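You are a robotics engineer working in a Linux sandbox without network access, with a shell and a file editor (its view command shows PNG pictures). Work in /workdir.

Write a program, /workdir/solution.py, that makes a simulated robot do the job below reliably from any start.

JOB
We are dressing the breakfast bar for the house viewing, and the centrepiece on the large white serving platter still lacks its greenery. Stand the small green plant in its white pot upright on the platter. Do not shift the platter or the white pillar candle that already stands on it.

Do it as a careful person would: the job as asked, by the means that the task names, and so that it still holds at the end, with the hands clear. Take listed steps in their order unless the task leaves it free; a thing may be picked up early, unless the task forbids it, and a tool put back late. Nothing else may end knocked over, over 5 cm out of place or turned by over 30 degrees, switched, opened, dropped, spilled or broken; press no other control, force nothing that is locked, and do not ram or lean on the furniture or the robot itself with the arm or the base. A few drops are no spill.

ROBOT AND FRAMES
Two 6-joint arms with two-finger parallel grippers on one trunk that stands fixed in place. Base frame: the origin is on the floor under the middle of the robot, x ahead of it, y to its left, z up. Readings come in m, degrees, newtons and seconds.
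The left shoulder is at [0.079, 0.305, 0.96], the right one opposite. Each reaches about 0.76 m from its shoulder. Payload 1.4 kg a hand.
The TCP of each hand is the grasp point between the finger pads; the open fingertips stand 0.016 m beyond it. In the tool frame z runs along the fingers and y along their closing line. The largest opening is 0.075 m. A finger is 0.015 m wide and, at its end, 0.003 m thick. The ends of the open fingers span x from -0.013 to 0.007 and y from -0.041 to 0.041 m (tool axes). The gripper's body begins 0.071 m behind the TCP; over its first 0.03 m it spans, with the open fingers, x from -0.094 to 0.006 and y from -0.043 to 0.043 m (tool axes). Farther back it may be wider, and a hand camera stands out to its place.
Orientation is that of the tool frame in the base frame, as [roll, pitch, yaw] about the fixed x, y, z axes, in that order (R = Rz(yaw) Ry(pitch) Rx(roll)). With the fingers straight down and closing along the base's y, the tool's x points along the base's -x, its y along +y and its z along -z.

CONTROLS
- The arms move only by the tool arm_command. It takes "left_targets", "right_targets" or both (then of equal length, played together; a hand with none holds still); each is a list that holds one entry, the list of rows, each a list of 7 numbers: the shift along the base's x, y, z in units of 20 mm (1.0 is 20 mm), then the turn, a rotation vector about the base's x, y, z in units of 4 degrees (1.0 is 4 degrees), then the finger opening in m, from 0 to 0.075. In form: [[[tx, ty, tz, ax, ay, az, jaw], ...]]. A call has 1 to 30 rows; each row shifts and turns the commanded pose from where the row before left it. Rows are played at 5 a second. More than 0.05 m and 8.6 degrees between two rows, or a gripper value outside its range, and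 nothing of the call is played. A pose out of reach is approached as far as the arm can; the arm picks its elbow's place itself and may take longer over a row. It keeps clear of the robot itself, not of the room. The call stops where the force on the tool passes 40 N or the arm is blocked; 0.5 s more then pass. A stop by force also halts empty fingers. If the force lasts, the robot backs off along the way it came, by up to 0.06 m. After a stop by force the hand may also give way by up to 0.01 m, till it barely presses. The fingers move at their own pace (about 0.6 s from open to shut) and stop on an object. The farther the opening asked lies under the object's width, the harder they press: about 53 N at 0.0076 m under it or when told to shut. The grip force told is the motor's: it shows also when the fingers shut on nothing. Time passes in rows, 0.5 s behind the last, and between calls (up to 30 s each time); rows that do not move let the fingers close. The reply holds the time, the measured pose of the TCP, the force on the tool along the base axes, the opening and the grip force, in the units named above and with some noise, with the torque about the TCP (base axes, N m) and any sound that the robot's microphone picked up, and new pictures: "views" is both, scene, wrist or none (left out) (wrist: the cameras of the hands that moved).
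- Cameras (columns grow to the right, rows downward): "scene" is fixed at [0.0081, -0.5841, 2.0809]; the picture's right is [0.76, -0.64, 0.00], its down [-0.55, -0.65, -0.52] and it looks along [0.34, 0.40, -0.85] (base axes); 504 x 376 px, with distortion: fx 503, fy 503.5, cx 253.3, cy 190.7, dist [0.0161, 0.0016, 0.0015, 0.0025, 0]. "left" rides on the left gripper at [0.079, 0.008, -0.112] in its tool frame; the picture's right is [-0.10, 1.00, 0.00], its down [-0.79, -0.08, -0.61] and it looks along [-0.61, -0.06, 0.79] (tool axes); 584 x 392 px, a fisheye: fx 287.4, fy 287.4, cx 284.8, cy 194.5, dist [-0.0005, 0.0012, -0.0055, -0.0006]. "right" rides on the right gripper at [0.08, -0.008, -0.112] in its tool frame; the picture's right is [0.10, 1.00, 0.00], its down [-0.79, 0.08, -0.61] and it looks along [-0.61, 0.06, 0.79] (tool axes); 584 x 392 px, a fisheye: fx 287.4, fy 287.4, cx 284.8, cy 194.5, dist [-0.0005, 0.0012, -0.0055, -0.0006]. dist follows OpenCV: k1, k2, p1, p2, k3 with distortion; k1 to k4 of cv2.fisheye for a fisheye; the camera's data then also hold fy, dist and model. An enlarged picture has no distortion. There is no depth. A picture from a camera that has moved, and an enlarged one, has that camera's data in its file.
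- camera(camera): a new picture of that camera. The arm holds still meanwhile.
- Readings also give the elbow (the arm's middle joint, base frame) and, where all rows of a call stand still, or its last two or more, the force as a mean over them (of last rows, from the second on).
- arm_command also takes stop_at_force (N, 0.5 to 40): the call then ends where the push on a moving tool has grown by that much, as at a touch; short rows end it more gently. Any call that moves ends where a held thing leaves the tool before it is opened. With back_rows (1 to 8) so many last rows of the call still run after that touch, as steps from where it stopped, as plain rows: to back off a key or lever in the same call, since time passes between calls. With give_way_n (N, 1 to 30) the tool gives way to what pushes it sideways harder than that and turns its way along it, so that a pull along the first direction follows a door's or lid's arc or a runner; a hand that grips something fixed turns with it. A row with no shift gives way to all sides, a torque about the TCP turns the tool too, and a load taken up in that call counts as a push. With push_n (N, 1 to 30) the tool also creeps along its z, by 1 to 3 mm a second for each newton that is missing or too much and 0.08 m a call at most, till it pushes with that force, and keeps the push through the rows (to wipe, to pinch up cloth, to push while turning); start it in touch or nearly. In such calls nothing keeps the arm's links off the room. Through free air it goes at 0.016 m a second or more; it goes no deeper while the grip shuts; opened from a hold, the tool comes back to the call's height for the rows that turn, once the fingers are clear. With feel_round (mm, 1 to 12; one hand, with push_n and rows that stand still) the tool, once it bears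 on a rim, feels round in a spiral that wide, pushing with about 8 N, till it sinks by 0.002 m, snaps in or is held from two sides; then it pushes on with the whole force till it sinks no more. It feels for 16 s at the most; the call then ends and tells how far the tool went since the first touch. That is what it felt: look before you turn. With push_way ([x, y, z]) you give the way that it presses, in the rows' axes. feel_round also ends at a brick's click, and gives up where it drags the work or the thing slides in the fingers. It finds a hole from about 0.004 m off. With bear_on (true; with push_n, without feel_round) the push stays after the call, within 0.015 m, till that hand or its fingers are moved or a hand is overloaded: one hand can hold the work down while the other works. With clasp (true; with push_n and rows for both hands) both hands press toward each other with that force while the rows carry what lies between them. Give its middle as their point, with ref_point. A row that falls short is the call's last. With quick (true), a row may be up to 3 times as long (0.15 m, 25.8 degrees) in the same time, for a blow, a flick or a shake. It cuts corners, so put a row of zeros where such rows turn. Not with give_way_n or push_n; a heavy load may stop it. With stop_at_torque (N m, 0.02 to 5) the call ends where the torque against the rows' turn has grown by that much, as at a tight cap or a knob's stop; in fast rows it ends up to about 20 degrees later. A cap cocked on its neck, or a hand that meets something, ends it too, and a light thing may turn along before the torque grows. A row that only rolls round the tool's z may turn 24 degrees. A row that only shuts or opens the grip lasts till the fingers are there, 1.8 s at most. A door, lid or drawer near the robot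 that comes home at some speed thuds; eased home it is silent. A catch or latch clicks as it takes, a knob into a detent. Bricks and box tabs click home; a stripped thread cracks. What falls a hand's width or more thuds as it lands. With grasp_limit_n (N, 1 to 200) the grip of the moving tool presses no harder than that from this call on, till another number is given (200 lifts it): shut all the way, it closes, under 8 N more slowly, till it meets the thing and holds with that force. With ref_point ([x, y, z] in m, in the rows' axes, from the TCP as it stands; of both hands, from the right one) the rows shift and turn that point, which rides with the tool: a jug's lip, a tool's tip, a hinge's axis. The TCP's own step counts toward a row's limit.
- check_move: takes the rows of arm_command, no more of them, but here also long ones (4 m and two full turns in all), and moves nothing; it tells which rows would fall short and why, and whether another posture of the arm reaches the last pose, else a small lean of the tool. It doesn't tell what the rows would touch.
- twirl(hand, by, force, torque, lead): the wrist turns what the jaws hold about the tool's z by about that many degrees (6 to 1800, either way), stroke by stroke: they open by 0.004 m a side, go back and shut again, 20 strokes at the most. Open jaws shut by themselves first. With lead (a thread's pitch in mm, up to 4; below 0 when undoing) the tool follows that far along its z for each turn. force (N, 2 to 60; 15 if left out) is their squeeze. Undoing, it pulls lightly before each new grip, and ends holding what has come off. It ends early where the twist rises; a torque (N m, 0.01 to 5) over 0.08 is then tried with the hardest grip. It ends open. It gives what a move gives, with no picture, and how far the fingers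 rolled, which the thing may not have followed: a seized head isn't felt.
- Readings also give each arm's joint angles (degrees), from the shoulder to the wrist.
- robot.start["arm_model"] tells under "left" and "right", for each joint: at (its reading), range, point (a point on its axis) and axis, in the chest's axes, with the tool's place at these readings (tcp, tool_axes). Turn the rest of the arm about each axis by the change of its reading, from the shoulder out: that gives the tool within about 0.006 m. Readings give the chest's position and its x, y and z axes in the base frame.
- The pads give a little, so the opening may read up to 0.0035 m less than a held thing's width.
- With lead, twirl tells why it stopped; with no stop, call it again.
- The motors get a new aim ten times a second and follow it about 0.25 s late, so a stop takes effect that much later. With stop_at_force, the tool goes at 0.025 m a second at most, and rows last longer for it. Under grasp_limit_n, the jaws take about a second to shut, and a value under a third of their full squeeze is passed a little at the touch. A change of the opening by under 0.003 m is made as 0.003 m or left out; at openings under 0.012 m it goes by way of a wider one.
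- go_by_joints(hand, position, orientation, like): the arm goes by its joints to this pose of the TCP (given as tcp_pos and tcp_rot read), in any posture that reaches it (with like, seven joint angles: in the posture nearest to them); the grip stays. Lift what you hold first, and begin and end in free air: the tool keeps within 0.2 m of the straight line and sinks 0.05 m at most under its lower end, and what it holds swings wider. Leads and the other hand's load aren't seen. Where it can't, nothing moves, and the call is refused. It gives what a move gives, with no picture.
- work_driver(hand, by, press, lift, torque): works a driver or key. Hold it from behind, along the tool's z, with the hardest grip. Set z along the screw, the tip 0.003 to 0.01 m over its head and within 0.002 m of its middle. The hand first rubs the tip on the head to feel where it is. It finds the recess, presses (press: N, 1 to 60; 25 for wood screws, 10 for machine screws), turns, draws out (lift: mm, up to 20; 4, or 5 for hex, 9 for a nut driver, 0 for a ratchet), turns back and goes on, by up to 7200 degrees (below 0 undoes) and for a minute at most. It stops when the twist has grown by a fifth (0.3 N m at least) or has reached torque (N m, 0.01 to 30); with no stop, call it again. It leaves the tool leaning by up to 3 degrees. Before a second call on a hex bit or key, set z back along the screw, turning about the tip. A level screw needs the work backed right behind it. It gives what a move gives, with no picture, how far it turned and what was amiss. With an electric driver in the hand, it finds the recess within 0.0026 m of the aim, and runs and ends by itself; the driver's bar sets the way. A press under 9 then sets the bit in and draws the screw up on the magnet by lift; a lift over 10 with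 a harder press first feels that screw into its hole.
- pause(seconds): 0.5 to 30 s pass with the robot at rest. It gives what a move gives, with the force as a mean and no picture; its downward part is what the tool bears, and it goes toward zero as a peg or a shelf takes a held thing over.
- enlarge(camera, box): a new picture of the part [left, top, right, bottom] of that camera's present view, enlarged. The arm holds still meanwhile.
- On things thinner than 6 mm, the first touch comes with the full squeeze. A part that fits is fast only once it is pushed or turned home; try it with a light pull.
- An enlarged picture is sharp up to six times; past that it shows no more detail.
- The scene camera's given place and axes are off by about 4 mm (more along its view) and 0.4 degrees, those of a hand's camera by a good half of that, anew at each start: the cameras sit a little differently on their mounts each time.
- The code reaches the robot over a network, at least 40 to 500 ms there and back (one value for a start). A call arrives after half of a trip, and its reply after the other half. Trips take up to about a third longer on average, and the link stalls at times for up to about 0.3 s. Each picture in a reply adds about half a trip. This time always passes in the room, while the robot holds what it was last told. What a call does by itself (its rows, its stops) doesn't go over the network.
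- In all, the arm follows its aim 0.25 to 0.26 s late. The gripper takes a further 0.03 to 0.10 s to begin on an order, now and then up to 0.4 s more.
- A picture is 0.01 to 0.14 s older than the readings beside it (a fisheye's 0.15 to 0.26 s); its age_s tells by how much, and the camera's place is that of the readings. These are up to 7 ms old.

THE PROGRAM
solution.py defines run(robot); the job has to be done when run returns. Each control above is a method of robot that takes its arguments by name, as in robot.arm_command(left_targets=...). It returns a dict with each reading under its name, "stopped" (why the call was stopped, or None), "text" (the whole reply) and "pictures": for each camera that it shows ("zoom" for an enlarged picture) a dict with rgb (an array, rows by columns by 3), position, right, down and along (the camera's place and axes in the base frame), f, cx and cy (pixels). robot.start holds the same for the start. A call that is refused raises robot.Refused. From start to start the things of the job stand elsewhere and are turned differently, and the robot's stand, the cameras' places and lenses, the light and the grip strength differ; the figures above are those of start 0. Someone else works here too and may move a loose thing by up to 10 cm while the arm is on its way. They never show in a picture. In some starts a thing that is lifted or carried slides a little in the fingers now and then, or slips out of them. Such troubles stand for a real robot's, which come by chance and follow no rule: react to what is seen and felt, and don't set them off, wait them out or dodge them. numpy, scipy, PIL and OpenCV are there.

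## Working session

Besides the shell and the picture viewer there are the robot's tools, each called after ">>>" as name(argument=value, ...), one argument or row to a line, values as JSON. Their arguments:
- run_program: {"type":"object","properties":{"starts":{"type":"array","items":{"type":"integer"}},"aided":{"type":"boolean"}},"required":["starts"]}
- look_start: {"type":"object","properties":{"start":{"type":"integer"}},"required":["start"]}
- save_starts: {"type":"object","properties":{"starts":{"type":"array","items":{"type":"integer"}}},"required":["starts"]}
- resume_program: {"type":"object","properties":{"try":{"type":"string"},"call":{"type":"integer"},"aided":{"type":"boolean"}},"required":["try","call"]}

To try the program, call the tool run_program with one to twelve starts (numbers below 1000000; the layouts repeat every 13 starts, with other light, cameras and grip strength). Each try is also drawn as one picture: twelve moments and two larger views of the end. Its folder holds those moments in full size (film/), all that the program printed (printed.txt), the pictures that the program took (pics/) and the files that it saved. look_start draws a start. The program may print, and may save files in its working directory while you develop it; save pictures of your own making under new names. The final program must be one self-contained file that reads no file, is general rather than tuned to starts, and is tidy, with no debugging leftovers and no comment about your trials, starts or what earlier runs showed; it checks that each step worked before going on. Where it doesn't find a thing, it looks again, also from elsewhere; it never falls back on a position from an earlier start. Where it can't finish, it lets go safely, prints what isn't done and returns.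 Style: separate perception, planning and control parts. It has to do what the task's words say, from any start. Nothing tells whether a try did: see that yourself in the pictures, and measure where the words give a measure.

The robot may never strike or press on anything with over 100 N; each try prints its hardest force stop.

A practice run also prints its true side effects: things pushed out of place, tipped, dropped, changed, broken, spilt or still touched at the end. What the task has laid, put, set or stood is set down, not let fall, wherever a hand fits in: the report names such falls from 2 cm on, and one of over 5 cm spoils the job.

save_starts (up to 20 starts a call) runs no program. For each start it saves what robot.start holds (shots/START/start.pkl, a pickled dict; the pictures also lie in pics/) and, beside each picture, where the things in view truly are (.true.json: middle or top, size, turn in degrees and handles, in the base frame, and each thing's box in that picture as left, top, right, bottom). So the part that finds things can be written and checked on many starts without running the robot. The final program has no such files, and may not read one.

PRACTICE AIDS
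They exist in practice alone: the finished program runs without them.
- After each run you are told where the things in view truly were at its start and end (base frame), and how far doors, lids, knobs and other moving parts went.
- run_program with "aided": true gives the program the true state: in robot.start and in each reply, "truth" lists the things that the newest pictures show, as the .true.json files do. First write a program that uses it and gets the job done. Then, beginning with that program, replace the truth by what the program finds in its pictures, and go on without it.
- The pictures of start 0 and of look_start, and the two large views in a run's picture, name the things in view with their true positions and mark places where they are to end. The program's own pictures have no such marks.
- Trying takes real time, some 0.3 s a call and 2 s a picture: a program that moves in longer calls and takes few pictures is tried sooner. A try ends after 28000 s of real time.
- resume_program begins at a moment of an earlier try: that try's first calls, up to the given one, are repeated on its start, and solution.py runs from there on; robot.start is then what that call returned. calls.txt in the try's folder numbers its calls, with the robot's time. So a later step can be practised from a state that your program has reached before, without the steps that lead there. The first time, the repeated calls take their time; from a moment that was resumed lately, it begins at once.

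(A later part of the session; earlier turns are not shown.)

```bash
cd /workdir && wc -l src/*.py && cat src/a_head.py src/b_perc.py
```

```text
  179 src/a_head.py
  360 src/b_perc.py
  158 src/b_perc2.py
  367 src/c_plan.py
  198 src/d_ctrl.py
  241 src/e_job.py
 1503 total
"""Stand the small pot plant upright on the serving platter, beside the candle.

The leaves are wider than the jaws open, so the pot is pinched from the side,
under the leaves, with the fingers' straight edges up.  A plant that is out of
the placing arm's reach is handed on by way of the counter, and one that has
fallen over is stood up again.

Parts: geometry, perception, planning, control, and the job itself.
Lengths are in metres and angles in degrees unless a name says otherwise.
"""
from contextlib import suppress
from dataclasses import dataclass

import cv2
import numpy as np
from scipy.optimize import least_squares
from scipy.spatial.transform import Rotation

HANDS = ("left", "right")
UP = np.array([0.0, 0.0, 1.0])
COUNTER_Z = 0.9
JAW_OPEN = 0.075

# The pot is a tapered cup with a rounded foot and a lip; heights count from its foot.
FOOT_RADIUS, FOOT_ROUNDING = 0.01784, 0.0028
WALL_RADIUS, WALL_TOP = 0.02665, 0.0563
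LIP_RADIUS, LIP_TOP = 0.0286, 0.0627
TAPER = (WALL_RADIUS - FOOT_RADIUS - FOOT_ROUNDING) / (WALL_TOP - FOOT_ROUNDING)
CROWN_HEIGHT, CROWN_RADIUS = 0.089, 0.048
CROWN_PROFILE = ((0.063, 0.072, 0.078, 0.084, 0.096, 0.102, 0.11),      # heights, and the radius at each
                 (0.025, 0.038, 0.047, 0.049, 0.043, 0.034, 0.012))
PLANT_MIDDLE, PLANT_HEIGHT = 0.05, 0.11

PLATTER_RADIUS, WELL_RADIUS = 0.135, 0.079
RIM_Z, WELL_Z = COUNTER_Z + 0.024, COUNTER_Z + 0.005
CANDLE_RADIUS, CANDLE_TOP = 0.034, COUNTER_Z + 0.124
TRINKET_RADIUS, TRINKET_TOP = 0.019, COUNTER_Z + 0.017

NEAR_LOOK, FAR_LOOK = 0.105, 0.135      # how far from its hold a hand stands to look at the pot
TRAVEL_Z = CANDLE_TOP + 0.025
CARRY_HEADROOM = 0.022
GRIP_FORCE = 35.0


# ================================================================= geometry

def unit(v):
    return v / np.maximum(np.linalg.norm(v, axis=-1, keepdims=True), 1e-12)


def dot(a, b):
    return (a * b).sum(-1)


def wrap(radians):
    return (radians + np.pi) % (2 * np.pi) - np.pi


def turn(rotation_vector):
    return Rotation.from_rotvec(rotation_vector).as_matrix()


def turn_between(start, end):
    """Rotation vector that takes one orientation to another."""
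    return Rotation.from_matrix(end @ start.T).as_rotvec()


def level(heading):
    """Horizontal unit vector(s) along a compass heading."""
    a = np.radians(heading)
    return np.stack([np.cos(a), np.sin(a), 0 * a], -1)


def heading_of(v):
    return np.degrees(np.arctan2(v[..., 1], v[..., 0]))


def flat_distance(a, b):
    return np.hypot(a[..., 0] - b[..., 0], a[..., 1] - b[..., 1])


def at_height(point, z):
    return np.array([point[0], point[1], z])


def grid(reach, step):
    """Square grid of 2-D offsets."""
    ticks = np.arange(-round(reach / step), round(reach / step) + 1) * step
    return np.stack(np.meshgrid(ticks, ticks), -1).reshape(-1, 2)


@dataclass
class Pose:
    """Place and axes of a tool; both may carry leading batch dimensions."""
    p: np.ndarray
    R: np.ndarray

    def __getitem__(self, index):
        return Pose(self.p[index], self.R[index])

    def __matmul__(self, other):
        return Pose(self.p + (self.R @ other.p[..., None])[..., 0], self.R @ other.R)

    def inverse(self):
        return Pose(-self.p @ self.R, self.R.T)

    def points(self, local):
        return self.p[..., None, :] + local @ np.swapaxes(self.R, -1, -2)

    def shifted(self, shift):
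        return Pose(self.p + shift, self.R)

    def turned(self, rotation_vector, pivot):
        Q = turn(rotation_vector)
        return Pose(pivot + Q @ (self.p - pivot), Q @ self.R)

    def towards(self, other, share):
        return Pose(self.p + share * (other.p - self.p),
                    turn(share * turn_between(self.R, other.R)) @ self.R)

    def gap_to(self, other):
        """Distance and angle to another pose."""
        return (np.linalg.norm(other.p - self.p),
                np.degrees(np.linalg.norm(turn_between(self.R, other.R))))


class Kinematics:
    """Forward and closed-form inverse kinematics of one arm (joints in radians)."""

    def __init__(self, start, hand):
        model, used = start["arm_model"][hand], [0, 1, 3, 4, 5, 6]
        chest = np.array(start["chest position"])
        self.rest = np.radians(model["at"])[used]
        self.limits = np.radians(model["range"])[used]
        self.pivots = np.array(model["point"])[used] + chest
        self.axes = unit(np.array(model["axis"])[used])
        self.tool = Pose(np.array(model["tcp"]) + chest,
                         Rotation.from_matrix(np.array(model["tool_axes"]).T).as_matrix())
        pivots, axes, fingers = self.pivots, self.axes, self.tool.R[:, 2]
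        self.root = pivots[0]
        meet = np.linalg.lstsq(np.stack([axes[4], -axes[5]], 1), pivots[5] - pivots[4], rcond=None)[0]
        wrist = pivots[4] + meet[0] * axes[4]
        self.wrist_to_tool = self.tool.R.T @ (self.tool.p - wrist)
        outward = np.cross(axes[1], UP)
        chain = [(P - self.root) @ outward + 1j * P[2] for P in (*pivots[1:4], wrist)]
        self.shoulder, self.links = chain[0], np.abs(np.diff(chain))
        self.signs = np.sign([axes[0][2], -1, -1, -1, axes[4] @ np.cross(fingers, axes[1]), axes[5] @ fingers])
        self.rest_angles = self._angles(self.tool)[0]

    def _angles(self, pose):
        """Geometric joint angles, and how much stretch the elbow has left."""
        wrist = self.wrist(pose)
        out = (wrist - self.root) * [1, 1, 0]
        across = np.cross(UP, unit(out))
        y, z = pose.R[..., 1], pose.R[..., 2]
        link = np.angle(dot(z, unit(out)) + 1j * z[..., 2])
        upper, fore, last = self.links
        span = np.linalg.norm(out, axis=-1) + 1j * wrist[..., 2] - last * np.exp(1j * link) - self.shoulder
        bend = np.arccos(np.clip((np.abs(span) ** 2 - upper ** 2 - fore ** 2) / (2 * upper * fore), -1, 1))
        lift = np.angle(span) + np.arctan2(fore * np.sin(bend), upper + fore * np.cos(bend))
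        y0 = unit(across - dot(across, z)[..., None] * z)
        angles = [np.arctan2(out[..., 1], out[..., 0]), lift, -bend, link - lift + bend,
                  np.arcsin(np.clip(dot(z, across), -1, 1)), np.arctan2(dot(np.cross(y0, y), z), dot(y0, y))]
        return np.stack(angles, -1), upper + fore - np.abs(span)

    def wrist(self, pose):
        return pose.p - pose.R @ self.wrist_to_tool

    def solve(self, pose):
        angles, stretch = self._angles(pose)
        q = self.rest + self.signs * wrap(angles - self.rest_angles)
        q[..., 5] = wrap(q[..., 5])
        return q, stretch

    def pose(self, q):
        R, t = np.eye(3), np.zeros(3)
        for pivot, Q in zip(self.pivots, turn(self.axes * (q - self.rest)[:, None])):
            t, R = t + R @ (pivot - Q @ pivot), R @ Q
        return Pose(R @ self.tool.p + t, R @ self.tool.R)


# =============================================================== perception

class View:
    """One picture with its camera: projection, rays and colour measures."""

    def __init__(self, picture, doubt=None):
        self.rgb = np.asarray(picture["rgb"])
        self.size = np.array(self.rgb.shape[1::-1])
        self.eye = np.array(picture["position"], float)
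        self.axes = np.array([picture["right"], picture["down"], picture["along"]], float)
        self.focal = np.array([picture["f"], picture.get("fy", picture["f"])], float)
        self.centre = np.array([picture["cx"], picture["cy"]], float)
        self.fisheye = picture.get("model") == "fisheye"
        self.dist = picture.get("dist")
        self._doubt = doubt
        self._tones = {}
        self._leaves = None

    def doubt(self, point):
        """Columns of twists about `point`: one standard deviation each of the camera's unknown error."""
        if self._doubt is None:     # the fixed camera sets the frame; only its distance is left open
            return np.concatenate([0.012 * unit(point - self.eye), np.zeros(3)])[:, None]
        shift, spin = self._doubt[:3], self._doubt[3:]
        return np.vstack([shift + np.cross(spin.T, point).T, spin])

    def _distort(self, xy):
        if self.dist is None:
            return xy
        k, r2 = self.dist, dot(xy, xy)[..., None]
        if self.fisheye:
            return xy * (1 + r2 * (k[0] + r2 * (k[1] + r2 * (k[2] + r2 * k[3]))))
        r2 = np.minimum(r2, 4.0)
        skew = np.array([k[3], k[2]])
        return xy * (1 + r2 * (k[0] + r2 * (k[1] + r2 * k[4])) + 2 * (xy @ skew)[..., None]) + r2 * skew

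    def pixel(self, points):
        d = (points - self.eye) @ self.axes.T
        if self.fisheye:
            off = np.linalg.norm(d[..., :2], axis=-1, keepdims=True) + 1e-12
            xy = d[..., :2] / off * np.minimum(np.arctan2(off, d[..., 2:]), 1.6)
        else:
            xy = d[..., :2] / np.maximum(d[..., 2:], 1e-3)
        return self.centre + self.focal * self._distort(xy)

    def ray(self, uv):
        xy = seen = (np.asarray(uv, float) - self.centre) / self.focal
        for _ in range(4):
            xy = xy + seen - self._distort(xy)
        angle = np.linalg.norm(xy, axis=-1, keepdims=True)
        if self.fisheye:
            return np.concatenate([np.sin(angle) * unit(xy), np.cos(angle)], -1) @ self.axes
        return unit(np.concatenate([xy, np.ones_like(angle)], -1)) @ self.axes

    def on_level(self, uv, z):
        """Where the rays through these pixels meet a horizontal plane."""
        d = self.ray(uv)
        return self.eye + d * (z - self.eye[2]) / np.minimum(d[..., 2:], -1e-3)

    def scale(self, point):
        """Pixels per metre at a point."""
        side = unit(np.cross(point - self.eye, self.axes[1])) * 1e-3
        return np.linalg.norm(self.pixel(point + side) - self.pixel(point)) * 1e3

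    def shows(self, uv, margin=2):
        return ((uv >= margin) & (uv <= self.size - 1 - margin)).all(-1)

    def tones(self, blur):
        """Log brightness and two colour contrasts; their steps do not depend on the light."""
        blur = round(max(blur, 0.7), 1)
        if blur not in self._tones:
            c = np.log(cv2.GaussianBlur(self.rgb.astype(np.float32), (0, 0), blur) + 12)
            self._tones[blur] = np.dstack([c.mean(2), 2 * (c[..., 2] - c[..., 0]), 2 * (c[..., 1] - c[..., 0])])
        return self._tones[blur]

    def leaves(self):
        """Mask of leaf-green pixels."""
        if self._leaves is None:
            c = np.log(cv2.GaussianBlur(self.rgb.astype(np.float32), (0, 0), 0.8) + 4)
            over_red, over_blue = c[..., 1] - c[..., 0], c[..., 1] - c[..., 2]
            self._leaves = ((over_red > 0.14) & (over_blue > 0.12) & (over_red + over_blue > 0.4)).astype(np.float32)
        return self._leaves


def sample(image, uv):
    """Bilinear look-up at an array of pixel positions."""
    flat = uv.reshape(-1, 2).astype(np.float32)
    rows = np.resize(flat, (-(-len(flat) // 1024), 1024, 2))
    values = cv2.remap(image, rows, None, cv2.INTER_LINEAR, borderMode=cv2.BORDER_REPLICATE)
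    return values.reshape(-1, *image.shape[2:])[:len(flat)].reshape(*uv.shape[:-1], *image.shape[2:])


def edge_frames(view, points, ahead):
    """Pixels of outline points, with the outline's direction and normal in the picture."""
    uv = view.pixel(points)
    along = unit(view.pixel(ahead) - uv)
    return uv, along, np.stack([along[..., 1], -along[..., 0]], -1)


def edge_strength(tones, uv, along, normal, reach):
    """From 0 to 1: how clearly an edge runs through each pixel in the expected direction."""
    across, lengthwise = (np.linalg.norm(sample(tones, uv + reach * d) - sample(tones, uv - reach * d), axis=-1)
                          for d in (normal, along))
    step = np.maximum(across - lengthwise, 0)
    return step / (step + 0.15)


def snap_to_edges(view, points, ahead, reach):
    """The strongest edge within `reach` pixels of each outline point: pixels, normals, weights."""
    uv, along, normal = edge_frames(view, points, ahead)
    offsets = np.arange(-reach - 0.5, reach + 0.51, 0.25)
    lines = uv[:, None] + offsets[:, None] * normal[:, None]
    profile = sum(sample(view.tones(0.9), lines + k * along[:, None]) for k in (-1.5, 0, 1.5)) / 3
    slope, offsets = np.linalg.norm(profile[:, 4:] - profile[:, :-4], axis=-1), offsets[2:-2]
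    best = (slope * np.exp(-0.5 * (offsets / (0.7 * reach)) ** 2)).argmax(1)
    slope = slope[np.arange(len(best)), best]
    leafy = sample(view.leaves(), lines).mean(1) > 0.15
    return uv + offsets[best, None] * normal, normal, slope / (slope + 0.04) * view.shows(uv) * ~leafy


def fit_edges(view, outline, pivot, spread, shift, reaches):
    """Move an outline onto the picture's edges.

    The outline may shift and turn about `pivot` by `spread @ draw`, where `draw` is a priori
    standard normal.  Returns the draw, its covariance, and the share of the unhidden points that match.
    """
    scale = view.scale(pivot)
    noise = 1.0 + 6e-4 * scale

    def placed(draw):
        twist = spread @ draw
        Q = turn(twist[3:])
        eye = pivot + (view.eye - pivot - twist[:3]) @ Q
        return [pivot + twist[:3] + (P - pivot) @ Q.T for P in outline(eye)]

    def misses(draw):
        return dot(view.pixel(placed(draw)[0]) - found, normal)

    def residuals(draw):
        miss = misses(draw) / noise
        return np.concatenate([weight * np.sign(miss) * np.sqrt(np.log1p((3 * miss) ** 2)) / 3, draw])

    draw = np.linalg.pinv(spread[:3]) @ shift
    for reach in reaches:
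        found, normal, weight = snap_to_edges(view, *placed(draw), max(2.0, reach * scale))
        fit = least_squares(residuals, draw, max_nfev=12)
        draw = fit.x
    matched = (np.abs(misses(draw)) < 0.6 * noise) & (weight > 0.35)
    return draw, np.linalg.inv(fit.jac.T @ fit.jac), matched.sum() / max((weight > 0).sum(), len(weight) / 3)


def wall_radius(height):
    return FOOT_RADIUS + FOOT_ROUNDING + TAPER * (height - FOOT_ROUNDING)


def plant_points(bushiness):
    """Points on an upright plant's outside, with the leaves reaching out by this share of their mean."""
    pot = [(0.0, FOOT_RADIUS), *((z, wall_radius(z)) for z in (FOOT_ROUNDING, 0.015, 0.03)), (WALL_TOP, LIP_RADIUS)]
    crown = [(z, bushiness * radius) for z, radius in zip(*CROWN_PROFILE)]
    return np.vstack([radius * level(np.arange(0, 360, 30)) + z * UP for z, radius in pot + crown[2:]])


@dataclass
class Plant:
    """The middle of the pot's foot, and the unit axis from there to the leaves."""
    foot: np.ndarray
    axis: np.ndarray

    BODY_POINTS = 52        # the outline's first points lie on the wall and foot, the rest on the lip

    def at(self, height):
        return self.foot + height * self.axis

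    @property
    def tilt(self):
        return np.degrees(np.arccos(np.clip(self.axis[2], -1, 1)))

    @property
    def middle(self):
        return self.at(PLANT_MIDDLE)

    @classmethod
    def resting(cls, middle, leans, floor_at):
        """The plant let down onto the floor under `middle`, with the lean (tilt, heading) that takes it lowest."""
        frames = Rotation.from_euler("yz", leans, degrees=True).as_matrix()
        points = Pose(at_height(middle, 0.0), frames).points(plant_points(0.9) - PLANT_MIDDLE * UP)
        heights = (floor_at(points) - points[..., 2]).max(1)
        axis = frames[heights.argmin(), :, 2]
        return cls(at_height(middle, heights.min()) - PLANT_MIDDLE * axis, axis)

    def rings(self, eye):
        """A maker of points around the axis (angle 0 faces the eye), and the angle of the wall's silhouette."""
        height = (eye - self.foot) @ self.axis
        out = eye - self.at(height)
        near, side = unit(out), np.cross(self.axis, unit(out))

        def ring(radius, z, angle):
            radius, z, angle = (v[:, None] for v in np.broadcast_arrays(radius, z, angle))
            return self.foot + radius * (np.cos(angle) * near + np.sin(angle) * side) + z * self.axis

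        return ring, np.arccos(np.clip(wall_radius(height) / max(np.linalg.norm(out), 1e-6), -0.95, 0.95))

    def outline(self, eye):
        """Points on the pot's visible edges, and for each a point a little farther along the edge."""
        ring, grazing = self.rings(eye)
        z, sweep = np.linspace(0.006, 0.052, 16), np.linspace(-0.85, 0.85, 20)
        points = [ring(wall_radius(z), z, side * grazing) for side in (-1, 1)]
        ahead = [ring(wall_radius(z + 1e-3), z + 1e-3, side * grazing) for side in (-1, 1)]
        from_below = (eye - self.foot) @ self.axis < 0
        arc = np.pi - sweep * (np.pi - grazing) if from_below else sweep * grazing
        core = ring(FOOT_RADIUS, FOOT_ROUNDING, arc)
        step = ring(FOOT_RADIUS, FOOT_ROUNDING, arc + 0.05) - core
        outward = unit(np.cross(step, eye - core))
        outward *= -np.sign(dot(outward, self.at(0.03) - core))[:, None]
        points.append(core + FOOT_ROUNDING * outward)
        ahead.append(points[-1] + step)
        rim = LIP_RADIUS if (eye - self.foot) @ self.axis < LIP_TOP else LIP_RADIUS - 0.0018
        for radius, z in ((LIP_RADIUS, WALL_TOP), (rim, LIP_TOP)):
            points.append(ring(radius, z, 1.5 * sweep[::2]))
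            ahead.append(ring(radius, z, 1.5 * sweep[::2] + 0.05))
        return np.vstack(points), np.vstack(ahead)

    def patches(self, eye):
        """Points that should show bare pot, and points that should show leaves."""
        ring, grazing = self.rings(eye)
        z, angle = (v.ravel() for v in np.meshgrid([0.005, 0.015, 0.025], [-0.6, 0.0, 0.6]))
        around = np.linspace(0, 2 * np.pi, 12, endpoint=False)
        return ring(wall_radius(z), z, angle * grazing), ring(0.6 * CROWN_RADIUS, CROWN_HEIGHT, around)


def match_plant(view, plant, reach, step=0.002, depths=(0.0,)):
    """Slide a plant across the line of sight to where it matches best: (score, shift)."""
    sight = unit(plant.at(0.03) - view.eye)
    side = unit(np.cross(sight, view.axes[1]))
    shifts = grid(reach, step) @ np.array([side, np.cross(sight, side)])
    pixels = step * view.scale(plant.foot)
    tones, leaves = view.tones(0.5 * pixels), view.leaves()
    best = (-np.inf, None)
    for depth in depths:
        trial = Plant(plant.foot + depth * sight, plant.axis)
        points, ahead = trial.outline(view.eye)
        _, along, normal = edge_frames(view, points, ahead)
        uv, bare, crown = (view.pixel(P + shifts[:, None]) for P in (points, *trial.patches(view.eye)))
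        hidden = np.maximum(sample(leaves, uv), ~view.shows(uv))
        strength = edge_strength(tones, uv, along, normal, max(1.2, pixels)) * (1 - hidden) + 0.2 * hidden
        greenness = np.where(view.shows(crown), sample(leaves, crown), 0.7).mean(1)
        score = (strength[:, :Plant.BODY_POINTS].mean(1) + 0.25 * strength[:, Plant.BODY_POINTS:].mean(1)
                 + 0.25 * (greenness - 1) - 0.2 * sample(leaves, bare).mean(1))
        if score.max() > best[0]:
            best = (score.max(), shifts[score.argmax()] + depth * sight)
    return best


def ways_to_rest():
    """Standing, on its side or on its leaves: for each way, the leans (tilt, heading) that a plant may have."""
    standing = [(tilt, heading) for tilt in (0, 6, 12, 18) for heading in range(0, 360, 30)]
    lying = [[(tilt, heading) for tilt in range(52, 112, 2)] for heading in range(0, 360, 15)]
    return [standing, *lying, [(180, 0)], *([(162, heading)] for heading in range(0, 360, 60))]


def resting_leeway(plant, slack):
    """How far a resting plant may shift and turn from an estimate (columns of twists)."""
    if plant.tilt < 3:
        return np.diag([slack, slack, 0.0005, 0.003, 0.003, 0.003])
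    if plant.tilt > 30 and plant.foot[2] < COUNTER_Z + 0.022:
        return np.diag([1.5 * slack, 1.5 * slack, 0.001, 0.06, 0.06, 0.3])
    if plant.tilt < 120:
        return np.diag([1.5 * slack, 1.5 * slack, 0.003, 0.1, 0.1, 0.3])
    return np.diag([1.5 * slack, 1.5 * slack, 0.004, 0.2, 0.2, 0.2])


def find_crowns(view):
    """Rays to the leaf-green patches that could be the small plant on the counter, likeliest first."""
    solid = cv2.morphologyEx(view.leaves().astype(np.uint8), cv2.MORPH_CLOSE, np.ones((5, 5)))
    count, _, stats, middles = cv2.connectedComponentsWithStats(solid)
    crowns = []
    for area, middle in zip(stats[1:count, cv2.CC_STAT_AREA], middles[1:count]):
        place = view.on_level(middle, COUNTER_Z + 0.065)
        size = area / (np.pi * (0.04 * view.scale(place)) ** 2)
        if 0.2 < size < 2.5 and 0.2 < place[0] < 0.85 and abs(place[1]) < 0.65:
            crowns.append((abs(np.log(size)), middle))
    return [middle for _, middle in sorted(crowns, key=lambda crown: crown[0])]


def resting_guesses(view, crown, floor_at):
    """The plant in each way of resting, with its leaves on the given pixel."""
    guesses = []
    for leans in ways_to_rest():
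        plant = Plant.resting(view.on_level(crown, COUNTER_Z + 0.06), leans, floor_at)
        for _ in range(3):
            leaves = plant.at(CROWN_HEIGHT)
            plant = Plant.resting(plant.middle + view.on_level(crown, leaves[2]) - leaves, leans, floor_at)
        guesses.append(plant)
    return guesses


def swung_guesses(plant):
    """The plant as estimated and, unless it stands, swung a little about its middle."""
    swings = [0.0] if plant.tilt < 30 else [0.0, -12.0, 12.0, -24.0, 24.0]
    axes = turn(np.radians(swings)[:, None] * UP) @ plant.axis
    return [Plant(plant.middle - PLANT_MIDDLE * axis, axis) for axis in axes]


@dataclass
class Crown:
    """How the leaves appear in a picture, compared with where a plant's crown should be."""
    offset: np.ndarray      # from the expected middle to the one that is seen
    width: float            # extent across the picture, as a share of a full crown's
    height: float           # the same down the picture


def sight_crown(view, plant):
    """The leaves at or near this plant's crown, or None."""
    middle = plant.at(CROWN_HEIGHT)
    pixel, radius = view.pixel(middle), CROWN_RADIUS * view.scale(middle)
    kernel = cv2.getStructuringElement(cv2.MORPH_ELLIPSE, (2 * int(radius / 8) + 3,) * 2)
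    solid = cv2.morphologyEx(view.leaves().astype(np.uint8), cv2.MORPH_CLOSE, kernel)
    solid = cv2.morphologyEx(solid, cv2.MORPH_OPEN, kernel)
    outlines = [outline for outline in cv2.findContours(solid, cv2.RETR_EXTERNAL, cv2.CHAIN_APPROX_SIMPLE)[0]
                if cv2.pointPolygonTest(outline, tuple(map(float, pixel)), True) > -0.5 * radius]
    moments = max(map(cv2.moments, outlines), key=lambda m: m["m00"], default=None)
    if moments is None or moments["m00"] < 0.08 * np.pi * radius ** 2:
        return None
    ray = view.ray(np.array([moments["m10"], moments["m01"]]) / moments["m00"])
    across = plant.axis if abs(ray @ plant.axis) > 0.7 else ray
    return Crown(view.eye + ray * ((middle - view.eye) @ across) / (ray @ across) - middle,
                 *(2 * np.sqrt(moments[spread] / moments["m00"]) / radius for spread in ("mu20", "mu02")))


@dataclass
class Sighting:
    """A fitted thing, how well it matched, and what the fit says about the camera's error."""
    thing: object
    score: float
    matched: float
    camera_draw: np.ndarray
    camera_covariance: np.ndarray

    @property
    def sure(self):
        return self.score >= 0.42 and self.matched >= 0.6


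def sight_plant(view, guesses, reach, slack=0.03, depths=(0.0,)):
    """Match each guess roughly, fit the best few closely, and keep the best of those."""
    rough = sorted(((*match_plant(view, guess, reach, depths=depths), guess) for guess in guesses),
                   key=lambda trial: -trial[0])
    sightings = []
    for score, shift, guess in rough[:3]:
        if score < rough[0][0] - 0.15:
            break
        leeway = resting_leeway(guess, slack)
        spread = np.hstack([leeway, -view.doubt(guess.foot)])
        draw, covariance, matched = fit_edges(view, guess.outline, guess.foot, spread, shift, (0.004, 0.002, 0.0012))
        seen, actual = (Plant(guess.foot + twist[:3], turn(twist[3:]) @ guess.axis)
                        for twist in (spread @ draw, leeway @ draw[:6]))
        score = match_plant(view, seen, 0.0, step=0.001)[0] - 0.004 * draw @ draw
        sightings.append(Sighting(actual, score, matched, draw[6:], covariance[6:, 6:]))
    return max(sightings, key=lambda sighting: sighting.score)
```

```bash
cd /workdir && cat src/b_perc2.py
```

```text
@dataclass
class Round:
    """An upright round thing: the middle of its top, and its radius."""
    top: np.ndarray
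    radius: float

    def rim(self, _eye=None):
        angles = np.arange(0, 360, 4)
        return self.top + self.radius * level(angles), self.top + self.radius * level(angles + 1)

    def pillar(self, eye):
        """The top's far edge, the foot's near edge and the two sides of a pillar on the platter."""
        away = heading_of(self.top - eye)
        grazing = 90 + np.degrees(np.arcsin(min(self.radius / max(flat_distance(self.top, eye), 1e-6), 0.9)))
        arc, foot = away + np.linspace(-80, 80, 20), at_height(self.top, WELL_Z + 0.003)
        drops = np.linspace(0.008, self.top[2] - WELL_Z - 0.012, 16)[:, None] * UP
        sides = np.vstack([self.top + self.radius * level(away + side * grazing) - drops for side in (-1, 1)])
        ends = [np.vstack([self.top - 0.002 * UP + self.radius * level(angles), foot - self.radius * level(angles)])
                for angles in (arc, arc + 1)]
        return np.vstack([ends[0], sides]), np.vstack([ends[1], sides + 1e-3 * UP])


def counter_places(step, z):
    """A grid over the part of the counter that the arms can reach."""
    x, y = np.meshgrid(np.arange(0.3, 0.82, step), np.arange(-0.6, 0.6, step))
    return np.stack([x.ravel(), y.ravel(), np.full(x.size, z)], -1)


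def around(point, reach, step):
    """A level grid around a point."""
    offsets = grid(reach, step)
    return point + np.column_stack([offsets, np.zeros(len(offsets))])


def whiter_inside(view, places, inner, outer):
    """For circles about each place, at points all the way round: the step in whiteness from outer to inner."""
    spokes = level(np.arange(0, 360, 15))
    tones = view.tones(1.0)
    whiteness = tones[..., 0] + tones[..., 1] / 3
    inside, outside = (view.pixel(places[:, None] + radius * spokes) for radius in (inner, outer))
    steps = sample(whiteness, inside) - sample(whiteness, outside)
    return np.where(view.shows(inside, 0) & view.shows(outside, 0), steps, np.nan)


def sight_platter(view, places, slack):
    """The platter at the likeliest of these places, fitted by its rim; it lies within `slack` of the middle one."""
    steps = whiter_inside(view, places, PLATTER_RADIUS - 0.007, PLATTER_RADIUS + 0.007)
    scores = np.nan_to_num(np.clip(steps / 0.25, -1, 1)).mean(1)
    found = places[scores.argmax()]
    platter = Round(found if slack > 0.01 else places.mean(0), PLATTER_RADIUS)
    leeway = np.diag([slack, slack, 0.0005, 0.001, 0.001, 0.001])
    spread = np.hstack([leeway, -view.doubt(platter.top)])
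    draw, covariance, matched = fit_edges(view, platter.rim, platter.top, spread, found - platter.top,
                                          (0.008, 0.004, 0.002))
    platter = Round(platter.top + (leeway @ draw[:6])[:3], PLATTER_RADIUS)
    return Sighting(platter, scores.max(), matched, draw[6:], covariance[6:, 6:])


def sight_candle(view, platter):
    """The pillar candle on the platter, and how well it matched."""
    shifts = around(np.zeros(3), WELL_RADIUS - CANDLE_RADIUS + 0.015, 0.002)
    candle = Round(at_height(platter.top, CANDLE_TOP), CANDLE_RADIUS)
    points, ahead = candle.pillar(view.eye)
    _, along, normal = edge_frames(view, points, ahead)
    pixels = 0.0015 * view.scale(candle.top)
    strength = edge_strength(view.tones(0.5 * pixels), view.pixel(points + shifts[:, None]), along, normal,
                             max(1.2, pixels))
    scores = np.sqrt(strength).mean(1)
    return Round(candle.top + shifts[scores.argmax()], CANDLE_RADIUS), scores.max()


def find_trinkets(view, plant):
    """Small pale things on the counter, such as a tealight."""
    places = counter_places(0.004, TRINKET_TOP)
    steps = np.sort(whiter_inside(view, places, 0.5 * TRINKET_RADIUS, 1.8 * TRINKET_RADIUS), axis=1)
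    seen = np.isfinite(steps).sum(1)
    scores = np.where(seen >= 9, steps[np.arange(len(steps)), seen // 6], 0.0)
    for height in np.linspace(0, CROWN_HEIGHT, 5):
        rays = unit(places - view.eye)
        scores[np.linalg.norm(np.cross(rays, plant.at(height) - view.eye), axis=1) < LIP_RADIUS] = 0
    trinkets = []
    while scores.max() > 0.35:
        trinkets.append(Round(places[scores.argmax()], TRINKET_RADIUS))
        scores[flat_distance(places, trinkets[-1].top) < 2 * TRINKET_RADIUS] = 0
    return trinkets


class Cameras:
    """Takes the pictures, and finds things in them.  What a hand's camera sees also calibrates its arm."""

    def __init__(self, robot, arms):
        self.robot, self.arms = robot, {arm.hand: arm for arm in arms}

    def _view(self, camera, picture):
        return self.arms[camera].view(picture) if camera in self.arms else View(picture)

    def picture(self, camera):
        return self._view(camera, self.robot.camera(camera=camera)["pictures"][camera])

    def close_up(self, camera, view, point, radius):
        """An enlarged picture around a point; the view itself where enlarging would not help."""
        middle, reach = view.pixel(point), radius * view.scale(point)
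        low, high = np.maximum(middle - reach, 0), np.minimum(middle + reach, view.size)
        if (high - low).min() < 20 or ((high - low) / view.size).max() > 0.6:
            return view
        reply = self.robot.enlarge(camera=camera, box=[int(edge) for edge in (*low, *high)])
        return self._view(camera, reply["pictures"]["zoom"])

    def search_platter(self, camera):
        """The platter and its candle, or None."""
        view = self.picture(camera)
        rough = sight_platter(view, counter_places(0.007, RIM_Z), 0.03)
        if rough.score < 0.45:
            return None
        view = self.close_up(camera, view, rough.thing.top + 0.02 * UP, 0.15)
        platter = sight_platter(view, around(rough.thing.top, 0.012, 0.003), 0.03)
        candle, score = sight_candle(view, platter.thing)
        return (platter.thing, candle) if platter.score > 0.45 and score > 0.45 else None

    def search_plant(self, camera, floor_at, unlikeliness):
        """The best sighting of the plant anywhere on the counter, or None."""
        view, sightings = self.picture(camera), []
        for crown in find_crowns(view)[:3]:
            place = view.on_level(crown, COUNTER_Z + 0.065)
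            close = self.close_up(camera, view, place, 0.125)
            crown = min(find_crowns(close) or [close.pixel(place)],
                        key=lambda pixel: np.linalg.norm(pixel - close.pixel(place)))
            sighting = sight_plant(close, resting_guesses(close, crown, floor_at), 0.022)
            sighting.score -= unlikeliness(sighting.thing)
            if sighting.sure:
                return sighting
            sightings.append(sighting)
        return max(sightings, key=lambda sighting: sighting.score, default=None)

    def recheck_plant(self, arm, plant, slack):
        """The plant as a hand's camera sees it near an estimate, or None."""
        view = self.close_up(arm.hand, self.picture(arm.hand), plant.at(0.03), 0.065)
        sighting = sight_plant(view, swung_guesses(plant), 0.012 + 3 * slack, slack, depths=(-0.014, 0.0, 0.014))
        if sighting.score < 0.3 or sighting.matched < 0.5:
            return None
        arm.learn(sighting)
        return sighting.thing

    def shows_standing(self, camera, plant):
        """Are the leaves where those of this standing plant belong, and as large?"""
        view = self.close_up(camera, self.picture(camera), plant.at(0.06), 0.125)
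        crown = sight_crown(view, plant)
        return crown is not None and np.linalg.norm(crown.offset) < 0.03 and crown.width > 0.6

    def recheck_platter(self, arm, platter):
        """Calibrate an arm on the platter's rim; tells whether the rim was seen."""
        sighting = sight_platter(self.picture(arm.hand), around(platter.top, 0.03, 0.003), 0.0005)
        seen = sighting.score > 0.2 and sighting.matched > 0.3
        if seen:
            arm.learn(sighting)
        return seen
```

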